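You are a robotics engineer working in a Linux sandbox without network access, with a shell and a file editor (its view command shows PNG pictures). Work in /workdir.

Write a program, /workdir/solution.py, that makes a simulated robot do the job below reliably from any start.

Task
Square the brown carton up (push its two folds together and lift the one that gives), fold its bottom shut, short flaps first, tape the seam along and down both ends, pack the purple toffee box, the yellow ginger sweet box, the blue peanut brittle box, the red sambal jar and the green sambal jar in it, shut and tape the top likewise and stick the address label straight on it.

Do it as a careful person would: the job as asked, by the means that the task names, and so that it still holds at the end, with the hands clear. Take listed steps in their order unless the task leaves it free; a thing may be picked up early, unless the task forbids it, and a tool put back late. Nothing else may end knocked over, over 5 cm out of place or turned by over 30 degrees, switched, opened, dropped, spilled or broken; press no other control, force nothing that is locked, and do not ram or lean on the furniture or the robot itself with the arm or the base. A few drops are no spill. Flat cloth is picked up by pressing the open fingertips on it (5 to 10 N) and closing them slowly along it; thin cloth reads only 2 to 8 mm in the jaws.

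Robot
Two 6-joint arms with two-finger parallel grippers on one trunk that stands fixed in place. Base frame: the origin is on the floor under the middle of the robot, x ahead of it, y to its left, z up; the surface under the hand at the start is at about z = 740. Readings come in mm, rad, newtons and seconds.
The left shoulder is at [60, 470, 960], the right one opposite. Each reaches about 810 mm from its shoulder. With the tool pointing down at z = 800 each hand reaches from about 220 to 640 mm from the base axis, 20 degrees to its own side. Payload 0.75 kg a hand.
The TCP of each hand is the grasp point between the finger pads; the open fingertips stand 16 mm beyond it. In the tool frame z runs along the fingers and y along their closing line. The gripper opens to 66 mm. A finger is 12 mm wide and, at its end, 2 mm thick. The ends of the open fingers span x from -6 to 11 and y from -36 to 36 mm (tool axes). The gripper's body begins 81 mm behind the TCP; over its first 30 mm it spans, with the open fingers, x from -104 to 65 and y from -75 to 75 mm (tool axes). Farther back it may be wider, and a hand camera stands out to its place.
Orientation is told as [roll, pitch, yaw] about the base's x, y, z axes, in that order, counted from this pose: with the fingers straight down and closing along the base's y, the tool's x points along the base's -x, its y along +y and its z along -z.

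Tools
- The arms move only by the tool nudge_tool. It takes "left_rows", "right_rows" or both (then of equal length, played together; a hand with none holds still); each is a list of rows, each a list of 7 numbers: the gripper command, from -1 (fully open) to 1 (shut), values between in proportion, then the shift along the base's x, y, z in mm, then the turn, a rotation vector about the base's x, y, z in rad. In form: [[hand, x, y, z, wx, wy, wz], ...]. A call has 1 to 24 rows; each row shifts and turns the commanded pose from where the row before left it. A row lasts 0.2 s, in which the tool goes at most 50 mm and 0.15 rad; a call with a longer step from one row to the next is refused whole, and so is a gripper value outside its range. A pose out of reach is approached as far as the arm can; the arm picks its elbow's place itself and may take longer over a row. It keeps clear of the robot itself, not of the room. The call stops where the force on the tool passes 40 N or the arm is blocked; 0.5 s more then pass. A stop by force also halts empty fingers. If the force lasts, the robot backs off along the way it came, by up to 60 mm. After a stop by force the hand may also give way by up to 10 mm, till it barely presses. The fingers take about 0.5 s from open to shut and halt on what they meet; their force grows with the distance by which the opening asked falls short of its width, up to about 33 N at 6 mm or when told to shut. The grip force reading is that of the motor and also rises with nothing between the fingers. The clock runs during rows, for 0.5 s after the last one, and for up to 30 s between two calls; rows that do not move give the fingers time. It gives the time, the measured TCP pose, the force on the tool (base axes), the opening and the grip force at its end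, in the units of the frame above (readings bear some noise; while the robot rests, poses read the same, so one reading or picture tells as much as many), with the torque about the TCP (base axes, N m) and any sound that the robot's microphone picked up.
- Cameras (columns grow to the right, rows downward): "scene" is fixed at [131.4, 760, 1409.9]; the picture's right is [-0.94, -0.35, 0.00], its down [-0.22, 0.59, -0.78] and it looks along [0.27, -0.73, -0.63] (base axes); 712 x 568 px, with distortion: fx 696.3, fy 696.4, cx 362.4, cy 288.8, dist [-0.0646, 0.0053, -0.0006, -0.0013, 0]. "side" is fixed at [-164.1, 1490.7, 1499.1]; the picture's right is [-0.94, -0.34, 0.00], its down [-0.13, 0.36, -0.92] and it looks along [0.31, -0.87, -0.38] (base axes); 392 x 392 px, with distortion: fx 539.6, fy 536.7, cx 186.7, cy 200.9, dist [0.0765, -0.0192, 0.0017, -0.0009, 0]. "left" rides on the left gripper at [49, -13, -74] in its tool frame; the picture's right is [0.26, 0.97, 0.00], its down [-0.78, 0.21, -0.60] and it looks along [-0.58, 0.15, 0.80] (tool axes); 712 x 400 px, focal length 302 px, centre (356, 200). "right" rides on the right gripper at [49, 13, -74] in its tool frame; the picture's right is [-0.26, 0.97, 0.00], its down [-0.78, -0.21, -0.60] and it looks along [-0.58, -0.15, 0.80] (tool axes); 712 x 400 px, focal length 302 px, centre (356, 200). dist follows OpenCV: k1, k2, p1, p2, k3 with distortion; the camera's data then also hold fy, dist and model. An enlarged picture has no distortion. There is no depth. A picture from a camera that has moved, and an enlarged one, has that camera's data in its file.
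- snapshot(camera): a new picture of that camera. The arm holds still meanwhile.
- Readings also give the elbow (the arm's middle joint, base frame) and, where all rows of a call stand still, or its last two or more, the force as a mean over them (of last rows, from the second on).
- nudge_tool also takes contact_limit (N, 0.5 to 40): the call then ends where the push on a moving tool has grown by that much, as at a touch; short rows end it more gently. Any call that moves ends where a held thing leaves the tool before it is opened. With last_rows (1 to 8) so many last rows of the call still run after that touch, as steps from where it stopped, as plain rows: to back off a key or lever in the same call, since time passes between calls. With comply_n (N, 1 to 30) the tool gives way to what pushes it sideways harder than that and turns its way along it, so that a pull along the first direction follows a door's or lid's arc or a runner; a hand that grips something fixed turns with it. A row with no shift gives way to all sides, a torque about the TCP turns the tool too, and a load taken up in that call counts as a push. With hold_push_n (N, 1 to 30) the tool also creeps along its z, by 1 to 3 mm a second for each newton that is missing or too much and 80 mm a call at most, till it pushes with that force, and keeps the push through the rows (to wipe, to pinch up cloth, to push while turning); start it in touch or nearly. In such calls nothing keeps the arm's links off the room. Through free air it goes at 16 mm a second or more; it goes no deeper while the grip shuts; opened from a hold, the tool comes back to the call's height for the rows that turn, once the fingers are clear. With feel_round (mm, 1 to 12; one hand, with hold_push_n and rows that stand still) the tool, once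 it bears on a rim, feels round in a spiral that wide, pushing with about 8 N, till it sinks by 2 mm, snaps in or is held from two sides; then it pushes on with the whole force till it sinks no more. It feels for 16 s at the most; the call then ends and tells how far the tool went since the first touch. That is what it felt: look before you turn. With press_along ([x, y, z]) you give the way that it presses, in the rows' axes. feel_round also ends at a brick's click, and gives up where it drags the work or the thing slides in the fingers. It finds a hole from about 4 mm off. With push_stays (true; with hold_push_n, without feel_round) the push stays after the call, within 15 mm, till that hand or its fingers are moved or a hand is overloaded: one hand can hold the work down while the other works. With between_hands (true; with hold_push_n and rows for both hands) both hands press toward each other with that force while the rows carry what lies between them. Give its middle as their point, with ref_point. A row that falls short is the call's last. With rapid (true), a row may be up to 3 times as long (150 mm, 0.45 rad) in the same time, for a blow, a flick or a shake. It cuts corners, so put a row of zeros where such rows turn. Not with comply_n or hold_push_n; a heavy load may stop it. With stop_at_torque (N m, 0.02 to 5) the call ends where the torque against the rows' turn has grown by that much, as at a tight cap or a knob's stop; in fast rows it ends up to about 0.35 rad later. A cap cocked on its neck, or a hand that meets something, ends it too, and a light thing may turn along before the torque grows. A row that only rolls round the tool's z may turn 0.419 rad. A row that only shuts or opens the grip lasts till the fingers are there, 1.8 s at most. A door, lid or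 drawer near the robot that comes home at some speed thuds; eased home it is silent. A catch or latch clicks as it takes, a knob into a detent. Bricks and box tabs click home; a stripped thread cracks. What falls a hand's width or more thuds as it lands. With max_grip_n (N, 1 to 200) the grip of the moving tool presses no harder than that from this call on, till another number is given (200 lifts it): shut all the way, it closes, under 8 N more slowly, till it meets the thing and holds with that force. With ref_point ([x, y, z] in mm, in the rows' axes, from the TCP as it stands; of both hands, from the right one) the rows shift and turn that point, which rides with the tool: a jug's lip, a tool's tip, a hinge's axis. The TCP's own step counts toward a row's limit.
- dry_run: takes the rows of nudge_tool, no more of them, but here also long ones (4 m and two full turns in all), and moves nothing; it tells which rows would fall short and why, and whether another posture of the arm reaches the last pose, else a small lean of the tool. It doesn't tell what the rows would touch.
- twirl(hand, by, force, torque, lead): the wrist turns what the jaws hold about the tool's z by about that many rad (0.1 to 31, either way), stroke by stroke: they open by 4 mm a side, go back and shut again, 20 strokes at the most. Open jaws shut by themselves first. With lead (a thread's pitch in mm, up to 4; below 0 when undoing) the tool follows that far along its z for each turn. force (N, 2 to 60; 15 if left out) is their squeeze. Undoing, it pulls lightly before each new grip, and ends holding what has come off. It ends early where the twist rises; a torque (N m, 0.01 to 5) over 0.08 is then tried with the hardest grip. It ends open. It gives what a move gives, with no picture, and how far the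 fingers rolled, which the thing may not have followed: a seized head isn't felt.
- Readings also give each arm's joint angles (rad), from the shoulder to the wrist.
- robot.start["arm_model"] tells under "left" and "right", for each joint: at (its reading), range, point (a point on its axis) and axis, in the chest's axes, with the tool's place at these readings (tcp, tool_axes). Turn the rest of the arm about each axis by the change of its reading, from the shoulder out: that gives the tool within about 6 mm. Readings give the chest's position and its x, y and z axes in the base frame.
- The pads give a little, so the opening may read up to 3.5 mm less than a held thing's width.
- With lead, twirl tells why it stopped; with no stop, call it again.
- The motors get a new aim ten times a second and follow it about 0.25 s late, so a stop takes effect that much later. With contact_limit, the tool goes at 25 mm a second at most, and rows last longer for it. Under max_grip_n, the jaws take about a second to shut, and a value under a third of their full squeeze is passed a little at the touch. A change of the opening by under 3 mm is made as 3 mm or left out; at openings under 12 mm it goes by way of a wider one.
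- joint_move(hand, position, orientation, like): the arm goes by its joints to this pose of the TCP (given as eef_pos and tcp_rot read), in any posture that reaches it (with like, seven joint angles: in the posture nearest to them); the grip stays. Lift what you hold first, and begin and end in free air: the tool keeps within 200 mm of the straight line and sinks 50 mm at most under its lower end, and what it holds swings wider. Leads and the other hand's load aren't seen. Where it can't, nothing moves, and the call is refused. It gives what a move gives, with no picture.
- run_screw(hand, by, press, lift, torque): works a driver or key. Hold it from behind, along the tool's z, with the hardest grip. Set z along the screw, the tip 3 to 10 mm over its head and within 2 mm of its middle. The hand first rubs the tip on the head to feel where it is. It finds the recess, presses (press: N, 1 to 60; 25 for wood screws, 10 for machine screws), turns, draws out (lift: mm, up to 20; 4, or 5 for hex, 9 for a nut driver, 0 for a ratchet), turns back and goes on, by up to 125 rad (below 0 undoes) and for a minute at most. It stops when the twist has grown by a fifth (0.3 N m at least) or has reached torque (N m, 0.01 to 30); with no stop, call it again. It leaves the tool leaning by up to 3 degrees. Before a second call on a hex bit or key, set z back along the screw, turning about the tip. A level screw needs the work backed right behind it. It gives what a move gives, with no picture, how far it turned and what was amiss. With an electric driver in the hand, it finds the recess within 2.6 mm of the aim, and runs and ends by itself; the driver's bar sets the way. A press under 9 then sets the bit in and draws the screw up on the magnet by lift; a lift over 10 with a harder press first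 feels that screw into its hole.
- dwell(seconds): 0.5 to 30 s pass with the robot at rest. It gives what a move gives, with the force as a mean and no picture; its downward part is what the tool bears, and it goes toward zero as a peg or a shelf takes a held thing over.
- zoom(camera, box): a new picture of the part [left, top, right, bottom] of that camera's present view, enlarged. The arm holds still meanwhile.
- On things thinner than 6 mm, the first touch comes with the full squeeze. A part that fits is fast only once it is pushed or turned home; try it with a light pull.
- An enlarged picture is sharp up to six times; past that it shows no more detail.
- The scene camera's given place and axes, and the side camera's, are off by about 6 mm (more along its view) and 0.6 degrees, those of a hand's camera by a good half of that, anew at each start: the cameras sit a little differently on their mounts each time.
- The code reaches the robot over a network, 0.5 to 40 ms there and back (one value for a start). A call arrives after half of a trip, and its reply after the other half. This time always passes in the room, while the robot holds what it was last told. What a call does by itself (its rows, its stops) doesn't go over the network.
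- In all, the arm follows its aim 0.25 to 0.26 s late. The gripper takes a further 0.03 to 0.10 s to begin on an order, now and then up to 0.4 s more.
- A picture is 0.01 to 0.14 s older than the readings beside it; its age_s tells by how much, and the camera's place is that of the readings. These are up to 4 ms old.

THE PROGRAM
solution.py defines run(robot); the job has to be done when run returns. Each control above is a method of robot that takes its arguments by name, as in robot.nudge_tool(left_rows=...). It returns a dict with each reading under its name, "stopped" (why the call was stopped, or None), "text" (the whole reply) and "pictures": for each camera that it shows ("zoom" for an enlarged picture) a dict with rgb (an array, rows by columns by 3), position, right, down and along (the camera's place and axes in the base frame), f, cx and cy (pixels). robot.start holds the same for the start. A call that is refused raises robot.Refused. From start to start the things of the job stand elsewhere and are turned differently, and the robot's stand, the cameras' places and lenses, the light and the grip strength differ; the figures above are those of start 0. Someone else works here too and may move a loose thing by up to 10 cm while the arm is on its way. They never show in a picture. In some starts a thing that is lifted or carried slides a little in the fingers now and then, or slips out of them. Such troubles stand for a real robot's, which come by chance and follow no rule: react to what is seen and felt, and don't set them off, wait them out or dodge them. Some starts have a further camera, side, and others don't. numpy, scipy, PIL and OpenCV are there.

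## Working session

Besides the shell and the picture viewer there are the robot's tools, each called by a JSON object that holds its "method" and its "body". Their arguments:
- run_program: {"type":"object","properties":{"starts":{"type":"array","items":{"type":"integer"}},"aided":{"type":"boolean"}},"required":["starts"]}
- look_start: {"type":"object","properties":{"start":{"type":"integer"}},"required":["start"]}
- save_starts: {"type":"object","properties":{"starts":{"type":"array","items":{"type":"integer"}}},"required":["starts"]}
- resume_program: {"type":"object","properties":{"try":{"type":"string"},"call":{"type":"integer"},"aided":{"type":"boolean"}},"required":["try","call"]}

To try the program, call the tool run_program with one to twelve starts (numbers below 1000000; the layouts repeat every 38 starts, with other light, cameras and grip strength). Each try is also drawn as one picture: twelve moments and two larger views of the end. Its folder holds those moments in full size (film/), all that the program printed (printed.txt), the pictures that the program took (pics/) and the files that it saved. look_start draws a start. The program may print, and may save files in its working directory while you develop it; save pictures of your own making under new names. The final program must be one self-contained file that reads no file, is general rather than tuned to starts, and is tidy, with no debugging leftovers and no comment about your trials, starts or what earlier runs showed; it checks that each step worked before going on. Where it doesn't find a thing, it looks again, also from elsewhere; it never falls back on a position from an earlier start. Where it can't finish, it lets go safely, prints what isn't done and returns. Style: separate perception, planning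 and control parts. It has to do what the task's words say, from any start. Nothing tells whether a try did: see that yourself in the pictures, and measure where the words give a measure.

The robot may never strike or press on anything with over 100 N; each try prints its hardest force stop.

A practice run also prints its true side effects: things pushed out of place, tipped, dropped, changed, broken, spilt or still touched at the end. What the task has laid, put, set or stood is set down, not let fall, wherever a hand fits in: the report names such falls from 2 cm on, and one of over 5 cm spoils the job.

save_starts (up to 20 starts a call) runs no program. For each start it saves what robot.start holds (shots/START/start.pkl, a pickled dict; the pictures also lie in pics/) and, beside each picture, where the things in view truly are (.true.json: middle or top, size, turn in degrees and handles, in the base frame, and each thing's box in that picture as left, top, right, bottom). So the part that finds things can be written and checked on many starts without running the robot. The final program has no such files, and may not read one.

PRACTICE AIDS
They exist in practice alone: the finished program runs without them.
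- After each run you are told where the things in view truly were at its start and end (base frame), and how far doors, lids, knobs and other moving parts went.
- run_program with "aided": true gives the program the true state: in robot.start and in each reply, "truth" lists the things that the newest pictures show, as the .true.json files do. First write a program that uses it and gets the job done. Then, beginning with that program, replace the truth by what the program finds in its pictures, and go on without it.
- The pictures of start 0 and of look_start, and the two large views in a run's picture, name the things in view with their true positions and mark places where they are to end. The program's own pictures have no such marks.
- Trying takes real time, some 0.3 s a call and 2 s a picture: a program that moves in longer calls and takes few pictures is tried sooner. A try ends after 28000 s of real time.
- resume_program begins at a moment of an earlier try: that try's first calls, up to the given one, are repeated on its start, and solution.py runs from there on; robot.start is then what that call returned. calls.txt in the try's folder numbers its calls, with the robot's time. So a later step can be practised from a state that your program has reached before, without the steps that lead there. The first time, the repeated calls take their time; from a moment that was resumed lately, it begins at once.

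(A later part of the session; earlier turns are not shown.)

```bash
cd /workdir; grep -h "^  end L" runs/125_*/log.txt runs/117_*/log.txt | cut -c7-44 | tr '\n' ';'; echo; for s in 48 50 65 66 68 69 71 72 75; do sed -n '/== bring_back/,/== shut_top/p' runs/125_start$s/log.txt | grep -E "^  (72|beside|end) " | cut -c1-150; done | head -30
```

```text
L[-59   1  58]m[-1 -1 -3]F[ 5 -2 23] R;L[-58   3  55]m[-2 -3  0]F[-2  4 17] R;L[-59  -1  57]m[-1  1 -2]F[-2  1 21] R;L[-59   2  54]m[-1 -2  0]F[-5  4 18] R;L[-67   0  51]m[7 1 3]F[0 0 1] R[ 21 -;L[-60   1  55]m[ 0 -1 -1]F[ 1  0 22] R;L[-59   1  57]m[-1 -1 -3]F[-3 -1 24] R;L[-58   1  54]m[-2 -1  0]F[ 0  3 16] R;L[-59   0  58]m[-1  0 -3]F[ 0  2 23] R;L[-58   2  55]m[-2 -2 -1]F[ 0  1 16] R;L[-58   4  58]m[-2 -3 -4]F[ 3  0 22] R;L[-58   1  54]m[-2 -1  0]F[ 2  1 16] R;L[-61   1  54]m[ 1 -1  0]F[-3  0 18] R;L[-60   1  52]m[ 0 -1  3]F[-1  1 10] R;L[-60  -2  56]m[ 0  2 -1]F[-4  2 20] R;L[-60   2  53]m[ 0 -2  1]F[-3  2 11] R;L[-59   2  56]m[-1 -1 -2]F[ 1  0 20] R;L[-59   3  54]m[ 0 -3  0]F[-1  0 16] R;L[-60   2  52]m[ 0 -2  3]F[-2  0 11] R;L[-57  -1  60]m[-2  1 -6]F[ 1 -3 29] R;L[-57   2  56]m[-3 -2 -2]F[ 2  2 21] R;L[-60  -1  54]m[0 2 0]F[-5  1 24] R[ 2;L[-59   1  57]m[-1 -1 -2]F[ 3 -1 23] R;L[-58   2  55]m[-2 -2 -1]F[ 0  3 16] R;L[-61   0  55]m[ 1  0 -1]F[-4  1 19] R;L[-60   0  54]m[0 0 0]F[ 2  0 13] R[ 4;L[-60   2  55]m[ 0 -2 -1]F[-1 -2 18] R;L[-59   1  52]m[ 0 -1  2]F[ 1  0 12] R;L[-59   1  55]m[-1  0 -1]F[-3  0 19] R;L[-60   1  52]m[ 0 -1  2]F[-4  2 13] R;L[-60   2  54]m[ 0 -2  0]F[-5  0 19] R;L[-61   0  51]m[1 0 3]F[-3 -1 11] R[ 5;L[-60  -1  54]m[0 1 0]F[-3  1 22] R[ 2;L[-61   2  52]m[ 2 -2  3]F[-3  1 16] R;L[-60   0  55]m[ 0  1 -1]F[ 0 -2 24] R;L[-60   2  52]m[ 0 -2  2]F[-2  0 11] R;L[-58  -4  56]m[-2  4 -1]F[-9  0 31] R;L[-60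   1  52]m[ 0 -1  2]F[-3  2 11] R;L[-59   1  57]m[-1  0 -3]F[-2 -2 23] R;L[-59   1  54]m[ 0 -1  0]F[-2  3 15] R;
  72 L[-39  21  50]m[0 2 1]F[-1  0  3] R[  2 -17  71]m[1 7 8]F[ 0 -3  6] T[348, -162, 792] 141/90 w88~,88 B 90~ 90 90~ 90 T 90 97 79 0
  72 L[-62   9  78]m[-1 -4  2]F[-3  3  5] R[  2 -11  56]m[-2 -2  0]F[ 1  3 10] T[349, -164, 792] 142/90 w88,88 B 90~ 90~ 90 90~ T 90 90 90 74
  beside L[-62   5  63]m[-1 -4  0]F[-3  2  6] R[  2 -11  56]m[-2 -2  0]F[ 1  4 10] T[349, -164, 792] 142/90 w88~,88 B 90~ 90 90 90~ T 90 90 90 90
  end L[-58   3  55]m[-2 -3  0]F[-2  4 17] R[ 48 -63 148]m[ 2 -1 -2]F[ 1  3 -1] T[349, -164, 792] 142/90 w88~,88 B 90~ 90 90~ 90 T 90 90 90 90
  72 L[-40  22  48]m[0 1 3]F[-2  2  2] R[  3 -17  72]m[0 6 7]F[-1 -4  6] T[349, -162, 792] 142/90 w88~,88 B 90~ 90 90~ 90 T 90 97 78 -0
  72 L[-63   7  78]m[ 0 -2  2]F[-1  3  6] R[  1 -12  57]m[-1 -2 -1]F[ 0  4 10] T[348, -165, 792] 143/90 w88,88 B 90 90~ 90~ 90~ T 90 90 90 73
  beside L[-63   5  61]m[ 0 -3  2]F[-2  1  7] R[  1 -12  57]m[-1 -2 -1]F[2 4 9] T[348, -165, 792] 143/90 w88,88 B 90~ 90 90~ 90~ T 90 90 90 90
  end L[-59   2  54]m[-1 -2  0]F[-5  4 18] R[ 49 -63 148]m[ 1 -1 -2]F[ 1  2 -1] T[348, -165, 792] 143/90 w88~,88 B 90~ 90 90~ 90 T 90 90 90 90
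  72 L[-40  22  48]m[1 1 3]F[-2  1  2] R[  2 -16  71]m[1 5 7]F[ 0 -4  7] T[349, -163, 792] 142/90 w88~,88 B 90~ 90 90~ 90 T 90 98 77 -0
  72 L[-62   7  79]m[-1 -2  1]F[-1  2  6] R[  1 -17  55]m[-1  1  1]F[-1  3  8] T[349, -166, 792] 142/90 w88,88 B 90~ 90~ 90 90~ T 90 90 90 73
  beside L[-63   4  61]m[ 0 -3  2]F[0 0 5] R[  1 -17  55]m[-1  1  1]F[0 3 7] T[349, -166, 792] 142/90 w88~,88 B 90~ 90 90 90~ T 90 90 90 90
  end L[-58   1  54]m[-2 -1  0]F[ 0  3 16] R[ 50 -63 152]m[ 0 -2 -7]F[2 2 0] T[349, -166, 792] 142/90 w88~,88 B 90~ 90 90~ 90 T 90 90 90 90
  72 L[-40  22  49]m[0 1 2]F[-1  1  3] R[  2 -15  72]m[1 5 7]F[ 0 -3  6] T[344, -162, 792] 142/90 w88~,88 B 90~ 90 90~ 90 T 90 97 77 -0
  72 L[-64   6  77]m[ 1 -1  2]F[-1  2  6] R[  1 -15  55]m[-2  0  1]F[-1  4  9] T[343, -164, 792] 142/90 w88,88 B 90~ 90~ 90 90~ T 90 90 90 74
  beside L[-63   4  63]m[-1 -3  0]F[-1  1  7] R[  1 -15  55]m[-2  0  1]F[1 3 9] T[343, -164, 792] 142/90 w88~,88 B 90~ 90 90 90~ T 90 90 90 90
  end L[-58   2  55]m[-2 -2 -1]F[ 0  1 16] R[ 48 -64 150]m[ 1 -1 -4]F[1 2 0] T[343, -164, 792] 142/90 w88~,88 B 90~ 90 90~ 90 T 90 90 90 90
  72 L[-40  22  49]m[0 1 2]F[-2  1  2] R[  2 -16  72]m[1 6 6]F[ 0 -4  6] T[354, -159, 792] 143/90 w88~,88 B 90~ 90~ 90 90 T 90 96 75 0
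  72 L[-64   6  77]m[1 0 2]F[0 2 6] R[  3 -18  54]m[-2  1  1]F[1 2 9] T[354, -161, 792] 143/90 w88,88 B 90~ 90~ 90 90~ T 90 90 90 74
  beside L[-63   4  62]m[-1 -3  1]F[-2  2  8] R[  3 -18  54]m[-2  1  1]F[0 3 8] T[354, -161, 792] 143/90 w88,88 B 90~ 90~ 90 90~ T 90 90 90 90
  end L[-58   1  54]m[-2 -1  0]F[ 2  1 16] R[ 51 -64 153]m[-1 -3 -7]F[2 3 0] T[354, -161, 792] 143/90 w88~,88 B 90~ 90~ 90 90 T 90 90 90 90
  72 L[-40  23  49]m[0 0 2]F[-1  1  2] R[  2 -16  73]m[1 5 6]F[ 0 -4  6] T[346, -121, 792] 142/90 w88~,88 B 90~ 90 90~ 90 T 91 94 72 0
  72 L[-64   6  78]m[ 1 -1  2]F[-2  1  6] R[  0 -22  54]m[-2  0  2]F[-1  4  9] T[346, -122, 792] 143/90 w88,88 B 90 90~ 90~ 90~ T 91 90 90 70
  beside L[-64   3  61]m[ 1 -1  2]F[-1  0  6] R[  0 -23  53]m[-2  1  3]F[0 3 9] T[346, -122, 792] 143/90 w88,88 B 90~ 90 90~ 90~ T 91 90 90 88
  end L[-60   1  52]m[ 0 -1  3]F[-1  1 10] R[ 48 -70 152]m[ 0 -2 -6]F[1 2 0] T[346, -122, 792] 143/90 w88~,88 B 90~ 90 90~ 90 T 91 90 90 90
  72 L[-41  23  48]m[2 0 3]F[0 0 3] R[  2 -17  71]m[1 6 8]F[-1 -4  6] T[326, -118, 792] 142/90 w88~,88 B 90~ 90 90~ 90 T 89 95 75 0
  72 L[-63   6  80]m[ 0 -1  0]F[-2  2  6] R[  1 -20  54]m[-2  1  1]F[0 3 7] T[326, -121, 792] 143/90 w88,88 B 90 90~ 90~ 90~ T 90 90 90 70
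  beside L[-63   3  62]m[ 0 -2  1]F[-2  1  5] R[  2 -19  54]m[-2  1  1]F[0 4 7] T[326, -121, 792] 143/90 w88,88 B 90~ 90 90~ 90~ T 90 90 90 88
  end L[-60   2  52]m[ 0 -2  3]F[-2  0 11] R[ 50 -65 153]m[-1 -3 -7]F[ 1  2 -1] T[326, -121, 792] 143/90 w88~,88 B 90~ 90 90~ 90 T 90 90 90 90
  72 L[-40  22  49]m[0 1 2]F[-2  1  3] R[  3 -15  72]m[0 5 6]F[ 0 -3  6] T[350, -160, 792] 142/90 w88~,88 B 90~ 90 90~ 90 T 92 99 78 0
  72 L[-62   9  77]m[ 0 -4  3]F[-2  3  6] R[  3 -14  55]m[-2 -1  0]F[1 2 9] T[350, -162, 792] 143/90 w88,88 B 90 90~ 90~ 90~ T 90 90 90 76
```

```bash
cd /workdir && ls src dev | head -100 && wc -l src/* && cat src/56_tape*
```

```text
dev:
__pycache__
a.sh
ba.py
ba2.py
ba3.py
build.sh
c.sh
cat.py
crop.py
dry.py
ed.py
fallback1.py
final.py
fitf.py
fitk.py
gun.py
l.sh
lab.py
last.py
last.sh
lay.py
layouts.pkl
lib.py
m0.png
m1.png
m2.png
m3.png
m_056_start29.pkl
m_056_start3.pkl
mask.png
mksurvey.py
mkwatch.py
mkwatch2.py
mont.py
p_056_start29.pkl
p_056_start3.pkl
pv.py
r.sh
rect.py
s.sh
scan_flip.py
scan_place.py
scan_tape.py
sheet.py
sol.py
src_before_model
steps.py
survey.pkl
sv0.pkl
sv12.pkl
sv13.pkl
sv26.pkl
sv3.pkl
sv36.pkl
sv5.pkl
sv9.pkl
svall.pkl
t1.py
t10.py
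t11.py
t12.py
t13.py
t14.py
t15.py
t16.py
t17.py
t18.py
t19.py
t2.py
t20.py
t3.py
t4.py
t5.py
t6.py
t7.py
t8.py
t9.py
ta.py
tab.py
truths.pkl
v.png
v2.png
wrap.py

src:
10_geometry.py
20_perception.py
22_models.py
24_carton.py
30_planning.py
32_hands.py
40_control.py
44_taping.py
50_job.py
52_square.py
54_flaps.py
56_tape.py
58_move.py
60_pack.py
   209 src/10_geometry.py
   199 src/20_perception.py
   350 src/22_models.py
   185 src/24_carton.py
   237 src/30_planning.py
   249 src/32_hands.py
   302 src/40_control.py
    92 src/44_taping.py
   273 src/50_job.py
    93 src/52_square.py
   155 src/54_flaps.py
   169 src/56_tape.py
    94 src/58_move.py
    45 src/60_pack.py
    77 src/62_label.py
    63 src/90_steps.py
  2792 total

    def grip_gun(self, seat):
        """Shuts the fingers on the tape gun's handle, so that it has this seat; returns the tool's pose, or None if it missed."""
        rig, right, gun = self.rig, self.right, self.place.gun
        right.open_to(66)
        at, before, upright = chained(gun.pose, inverse(seat)), gun.place, gun.upright
        rig.go(right, best_way(right, [(0, [shifted(at, Z * 75), at], None)])[2], self.place.obstacles(), 20)
        rig.settle(right, within=4, tries=1)
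        if not gun.locate([self.eyes.look("right"), self.eyes.look("scene")]):
            return self.find_again(gun, right)
        if norm(gun.place - before) > 12 or gun.upright != upright:
            return None
        at, self.gun_home = chained(gun.pose, inverse(seat)), self.gun_home or (gun.place, gun.yaw)
        rig.line({right: shifted(at, Z * 30)})
        rig.settle(right, within=2.5, tries=2)
        rig.line({right: at}, 15)
        rig.settle(right, within=2, tries=2)
        rig.set_fingers({right: 0})
        DEV.say('gun', right.width, right.miss)
        if abs(right.width - 23) < 4:
            return at
        self.let_gun_go(at)

    def let_gun_go(self, at):
        self.rig.set_fingers({self.right: 66})
        self.rig.line({self.right: shifted(at, Z * 75)})

    def shift_gun(self, shift, turn=0.0):
        """Draws the tape gun over the table with the upright hand, which needs less room than the leaning one."""
        rig, right, gun = self.rig, self.right, self.place.gun

        def track(seat):
            return [chained((gun.place + shift * t, rot_z(gun.yaw + turn * t)), inverse(seat)) for t in np.linspace(0, 1, 5)]

        seats = [chained((0 * Z, rot_z(way_round)), gun_seat(0.0, 8)) for way_round in (np.pi, 0)]
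        seat = best_way(right, [(k, track(seat), seat) for k, seat in enumerate(seats)])[1]
        if self.grip_gun(seat):
            poses = track(seat)
            rig.follow({right: [shifted(pose, Z * 4) for pose in poses] + poses[-1:]}, 6 + 6 * abs(turn))
            rig.settle(right, within=3, tries=2)
            gun.place, gun.yaw = gun.place + shift, gun.yaw + turn
            self.let_gun_go(poses[-1])

    def take_gun(self):
        """Takes hold of the tape gun; where it lies too near the robot's stand for that, shifts it first."""
        for _ in range(6):
            room = hand_clearance(chained(self.place.gun.pose, inverse(gun_seat(40 * DEG))), 66, STAND)
            if room < 8:
                self.shift_gun(X * (16 - room))
            elif self.grip_gun(gun_seat(40 * DEG)):
                self.gun_hand = GunHand(self.right, gun_seat(46 * DEG))
                return
        raise Trouble("the tape gun could not be picked up")

    def put_gun_back(self):
        rig, right, gun = self.rig, self.right, self.place.gun
        at = self.gun_hand.lying(gun)
        rig.go(right, best_way(right, [(0, [shifted(at, Z * 65), at], None)])[2], self.place.obstacles(gun), 20, 25)
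        rig.line({right: shifted(at, Z * 25)}, 20)
        rig.settle(right, within=4, tries=1)
        rig.line({right: shifted(at, -Z * 3)}, 8)
        right.unload()
        rig.follow({right: [at]})
        self.let_gun_go(at)

    def turn_gun_over(self, home, home_yaw):
        """Lifts the overturned gun by the end of its handle; a light grip lets it hang straight, and it is laid down the other way up."""
        rig, right, gun = self.rig, self.right, self.place.gun
        (_, at, *path), rest, _ = best_way(right, righting_ways(self.place, home, home_yaw), STAND)
        seat = chained(inverse(at), gun.pose)
        if not self.grip_gun(seat):
            return
        right.hold(np.array([(0, 0, 0, 20)]), 4.6)
        with contextlib.suppress(Slip):
            for k, pose in enumerate(path[:6]):
                rig.follow({right: [pose]}, 15, learn=False)
                DEV.gn(k)
            rig.set_fingers({right: 0}, 12)
            DEV.gn('light')
            rig.set_fingers({right: 0})
            rig.follow({right: path[6:13]}, 20, learn=False)
            DEV.gn('round')
            for k, pose in enumerate(path[13:]):
                rig.follow({right: [pose]}, 12, learn=False)
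                DEV.gn(k)
            right.unload()
        self.find_fallen_gun()

    def draw_gun_to(self, place, yaw):
        gun = self.place.gun
        for _ in range(8):
            turn = wrap(yaw - gun.yaw)
            if not gun.upright:
                self.turn_gun_over(place, yaw)
            elif norm(place - gun.place) < 20 and abs(turn) < 8 * DEG:
                return
            else:
                share = min(1.0, 80 * DEG / (abs(turn) + 1e-6))
                self.shift_gun((place - gun.place) * share, turn * share)
        raise Trouble("the tape gun could not be drawn to its place")

    def find_fallen_gun(self):
        right, gun = self.right, self.place.gun
        gun.place, gun.has_fallen = at_height(right.where, TABLE) + heading(gun.yaw) * 30, True
        self.let_gun_go(right.now)
        self.rig.wait(2)
        if not gun.locate(self.look_down(right, gun.place + Z * 110)):
            self.find_again(gun, right)
        DEV.say('fallen', gun.place, gun.yaw / DEG, gun.upright)

    def use_gun(self, bare):
        """Picks the tape gun up, makes a pass with it and puts it back. If it slips out, it is first drawn to where it lay."""
        gun, home = self.place.gun, None
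        for _ in range(6):
            self.take_gun()
            home = home or (gun.place, gun.yaw)
            with contextlib.suppress(Slip):
                self.rig.line({self.right: shifted(self.right.aim, Z * 75)}, 15)
                self.lay_tape(bare)
                bare = []
                return self.put_gun_back()
            try:
                self.find_fallen_gun()
                self.draw_gun_to(*home)
            except Trouble as trouble:
                print("The tape gun has slipped out of the hand and is not back at its place:", trouble)
            if not bare:
                return
        raise Trouble("the tape gun does not stay in the hand")

    def bring_gun(self):
        """Holds the gun over the far end of the carton and looks where its roller is."""
        rig, right, gun, carton = self.rig, self.right, self.place.gun, self.place.carton
        start = GunHand(right, gun_seat(46 * DEG)).rolling(carton, 175, 80, -18)
        rig.go(right, best_way(right, [(0, [start], None)], tolerance=0.5)[2], self.place.obstacles(gun), 20, 25)
        rig.settle(right, within=5, tries=1)
        views = self.eyes.look_all()
        seat = find_gun_seat(gun, views, right.now)
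        carton = self.place.carton = self.see_carton(views=views).on_seam(views[1])
        aside = find_roller(views[1], chained(right.now, seat), carton.axes[:, 1:])[0]
        self.gun_hand = GunHand(right, shifted(seat, right.now[1].T @ carton.axes[:, 1] * aside))
        DEV.seen()
        DEV.tp('bring')

    def anchor(self):
        rig, left = self.rig, self.left
        left.open_to(0)
        rig.go(left, best_way(left, [(0, [shifted(anchor_pose(self.place.carton), Z * 30)], None)])[2], self.place.obstacles(), 15)
        press_beside_seam(rig, self.place.carton)

    def lay_tape(self, bare):
        for _ in range(3):
            self.bring_gun()
            taping = Taping(self.rig, self.place.carton, self.gun_hand, bare)
            try:
                return taping.run()
            except Astray:
                taping.lift()
        raise Trouble("the tape gun does not stay on the carton")

    def see_tape(self):
        """The faces on which tape is missing."""
        rig, carton, obstacles = self.rig, self.place.carton, self.place.obstacles()
        for arm, end in ((self.left, -1), (self.right, 1)):
            arm.open_to(66)
            rig.go(arm, best_way(arm, end_viewing_ways(arm, carton, end), obstacles, wanted=25)[2], obstacles, 20)
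        rig.wait(0.5)
        views = self.eyes.look_all()
        return self.see_carton(views=views).bare_faces(*views[1:])
```

```bash
cd /workdir && cat src/54_flaps* && cat src/90_steps*
```

```text
    def stand_up(self):
        """Stands the carton on its top flaps at the place where it is shut."""
        for _ in range(4):
            self.carry_by_flap()
            self.watch()
            carton = self.see_carton([self.place.carton.settled(lying) for lying in (False, True)], corner=True)
            if carton.axes[2, 2] > 0.9 and norm(flat(carton.centre - self.work)) < 25 and abs(wrap(carton.yaw - WORK_YAW)) < 10 * DEG:
                return
        raise Trouble("the carton could not be stood up")

    def carry_by_flap(self):
        rig, left, carton = self.rig, self.left, self.place.carton
        grasp, path = flap_carrying(carton, self.work)
        left.open_to(50)
        before = shifted(grasp, -grasp[1][:, 2] * 60)
        rig.go(left, best_way(left, [(0, [before, grasp], None)])[2], self.place.obstacles(), 15)
        rig.settle(left, within=4, tries=2)
        rig.line({left: grasp})
        rig.settle(left, within=2.5, tries=2)
        rig.set_fingers({left: 0})
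        DEV.say('flap', left.width)
        if 1 < left.width < 6:
            left.hold(np.array([(*TIP, 10)]))
            with contextlib.suppress(Slip, Touch):
                rig.follow({left: path[:8]})
                rig.follow({left: path[8:]})
                rig.settle(left, within=4, tries=2)
                rig.line({left: shifted(path[-1], -Z * 15)}, 8)
            left.unload()
            carton.centre, carton.axes = chained(left.aim, chained(inverse(grasp), carton.pose))
        rig.set_fingers({left: 50})
        rig.line({left: shifted(left.aim, Z * 15 - left.aim[1][:, 2] * 50)})

    def take_flaps(self, *hands):
        """Lowers the open fingers over the edges of standing flaps."""
        rig, above = self.rig, {}
        for hand in hands:
            hand.arm.open_to(hand.gap)
            above[hand.arm] = hand.pose(hand.degrees, 108)
            rig.go(hand.arm, best_way(hand.arm, [(0, [above[hand.arm]], None)])[2], self.place.obstacles(), 10)
        rig.settle(*above, within=3.5, tries=2)
        rig.line({hand.arm: hand.pose(hand.degrees) for hand in hands})
        DEV.fl('take')

    def bend_flaps(self, hands, stages):
        """Folds flaps through the stages, given in degrees."""
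        for degrees in stages:
            paths = {hand.arm: [hand.pose(t) for t in np.linspace(hand.degrees, degrees, 4)[1:]] for hand in hands}
            self.rig.follow(paths, 12, brace={hand.arm: hand.resistance(degrees) for hand in hands})
            for hand in hands:
                hand.degrees, hand.carton.upper[hand.k] = degrees, max(0, degrees) * DEG
            DEV.fl(degrees)

    def crease(self, hand):
        """Bends a short flap so far beyond shut that it will stay down."""
        self.bend_flaps([hand], (115, 135, CREASE_ANGLE, CREASE_ANGLE))
        self.rig.wait(8)

    def leave_flaps(self, *hands):
        self.rig.follow({hand.arm: [hand.pose(t) for t in np.linspace(hand.degrees, 78, 4)[1:]] + [shifted(hand.pose(78), Z * 75)]
                         for hand in hands})
        for hand in hands:
            hand.carton.upper[hand.k] = 86 * DEG

    def fold_short_flaps(self, offset, slant, flip):
        """Folds both short flaps and creases the far one; the arguments tell how the left hand stands."""
        carton = self.place.carton
        carton.upper[:], carton.corner = 0, np.pi / 2
        stances = np.array([(0, 14, 12), (60, 25, 15), (95, 27, 18), (148, -2, 18)])
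        near = FlapHand(self.left, carton, 0, 32, offset, stances * (1, 1, slant), flip)
        far = FlapHand(self.right, carton, 1, 32, 9, stances * (1, 1, -1), -1)
        self.take_flaps(near, far)
        self.bend_flaps([near, far], (20, 45, 70, 88))
        self.crease(far)
        return near, far

    def front_flap(self, offset):
        return FlapHand(self.right, self.place.carton, 2, 36, offset, ((0, 0, 24), (40, 12, 28), (90, 30, 30)), -1)

    def back_flap(self):
        return FlapHand(self.left, self.place.carton, 3, 38, -60, ((0, 0, -28), (40, 12, -28), (90, 26, -28)))

    def pin_down(self, front, newtons):
        """The hand on the shut front flap draws its inner finger out of the other flap's way, by steps that its joints can give."""
        for front.gap in (29, 22, 15, 8):
            self.right.open_to(front.gap)
            self.rig.follow({self.right: [front.pose(90)]}, 6, brace={self.right: -Z * 9}, learn=False)
        for _ in range(3):
            self.rig.follow({self.right: [front.pose(90)]}, push={self.right: (-Z, newtons)})
            DEV.fl('pin')

    def shut_beside(self, back, front):
        """Brings the back flap down beside the finger on the front one, which makes room if the flap's edge meets it."""
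        rig, left, right = self.rig, self.left, self.right
        for radius in (50, 40):
            rig.follow({left: [back.pose(t) for t in np.linspace(back.degrees, 88, 4)[1:]]}, 12, brace={left: back.resistance(88)}, learn=False)
            back.degrees = 88
            DEV.fl('beside')
            if left.miss[2] > -8:
                break
            rig.follow({right: [front.pose(90, radius)]}, 6, brace={right: -Z * 10}, learn=False)
            front.carton.upper[back.k] = 85 * DEG
            back.carton = front.carton = self.see_carton()
        self.bend_flaps([back], (89, 90))

    def straddle(self, back):
        """Leaves the left hand holding both long flaps down, astride the seam."""
        rig, left, right, carton = self.rig, self.left, self.right, self.place.carton
        rig.follow({left: [back.pose(90, lean=0)]}, 6, brace={left: -Z * 10})
        DEV.fl('both')
        rig.follow({right: [shifted(right.aim, Z * 30), shifted(right.aim, Z * 90 + carton.axes @ (50, -50, 0))], left: [left.aim] * 2},
                   12, brace={left: -Z * 17})
        carton.upper[:] = np.pi / 2
        DEV.fl('end')

    def shut_bottom(self):
        """Both short flaps are creased to stay down. The long ones are pushed against each other while they are steep."""
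        near, far = self.fold_short_flaps(-9, 1, -1)
        self.bend_flaps([far], (95,))
        self.crease(near)
        self.leave_flaps(near, far)
        self.see_carton()
        front, back = self.front_flap(-25), self.back_flap()
        front.radii = (0, 32), (66, 59)
        self.take_flaps(back, front)
        self.bend_flaps([front, back], (15, 32, 47))
        self.bend_flaps([front], (68, 88, 90))
        self.pin_down(front, 11)
        self.bend_flaps([back], (68,))
        self.shut_beside(back, front)
        self.straddle(back)

    def shut_top(self):
        """The goods leave no room to crease the near flap, so it is held until a long flap lies on it.

        The finger slides down that flap as it pushes, which keeps the carton from sliding away.
        """
        rig, left = self.rig, self.left
        near, far = self.fold_short_flaps(22, 0.4, 1)
        self.leave_flaps(far)
        self.bend_flaps([near], (96,))
        front = self.front_flap(0)
        front.radii = (-5, 35, 55, 90), (71, 58, 58, 66)
        self.take_flaps(front)
        self.bend_flaps([front], (15, 35, 55, 72, 88, 90))
        self.pin_down(front, 16)
        rig.follow({left: [near.pose(92), shifted(near.pose(90), Z * 30), shifted(near.pose(90), Z * 100)]})
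        near.carton.upper[0] = np.pi / 2
        self.see_carton()
        back = self.back_flap()
        self.take_flaps(back)
        self.bend_flaps([back], (15, 35, 55, 72))
        self.shut_beside(back, front)
        self.straddle(back)

    def tape(self):
        """Tapes the seam that is up, and goes over it again while some of it is seen to be bare."""
        bare = [-1, 0, 1]
        for attempt in range(3):
            if attempt:
                self.anchor()
            self.use_gun(bare)
            bare = self.see_tape()
            if not bare:
                return
        raise Trouble("the tape does not cover the seam and both ends")

    def tape_top(self):
        """Tapes the top, and takes the tape gun back to its own place if it had to be shifted."""
        self.tape()
        with contextlib.suppress(Trouble):
            self.draw_gun_to(*self.gun_home)

    def give_up(self):
        """Puts what the hands hold back where they took it, and takes them clear."""
        rig = self.rig
        for arm in rig.arms:
            with contextlib.suppress(Trouble):
                rig.regain(arm)
                if arm.source:
                    rig.line({arm: shifted(arm.aim, Z * 60)}, 15)
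                    way = [(0, [shifted(arm.source, Z * 70), arm.source], None)]
                    rig.go(arm, best_way(arm, way)[2], self.place.obstacles(), 10, CARRYING_PACE)
                    rig.line({arm: arm.source}, 10)
                    arm.unload()
                    rig.set_fingers({arm: 66})
                rig.line({arm: shifted(arm.aim, Z * 70 - arm.aim[1][:, 2] * 30)}, 15)
        if self.work is not None:
            self.watch()


STEPS = [(Job.survey, "find the things"),
         (Job.clear_room, "clear the place of work"),
         (Job.square_up, "square the carton up"),
         (Job.stand_up, "stand it bottom up"),
         (Job.shut_bottom, "fold the bottom shut"),
         (Job.tape, "tape the bottom"),
         (Job.turn_over, "turn the carton over"),
         (Job.pack, "pack the goods"),
         (Job.bring_back, "bring the carton within reach of both hands"),
         (Job.shut_top, "fold the top shut"),
         (Job.tape_top, "tape the top"),
         (Job.label, "stick the label on")]


def run(robot):
    job = Job(robot)
    for k, (step, _) in enumerate(STEPS):
        try:
            step(job)
        except Exception as trouble:
            print("Stopped:", trouble)
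            print("Not done:", "; ".join(words for _, words in STEPS[k:]))
            with contextlib.suppress(Trouble, robot.Refused):
                job.give_up()
            return
    print("The carton is packed, taped and labelled.")
```

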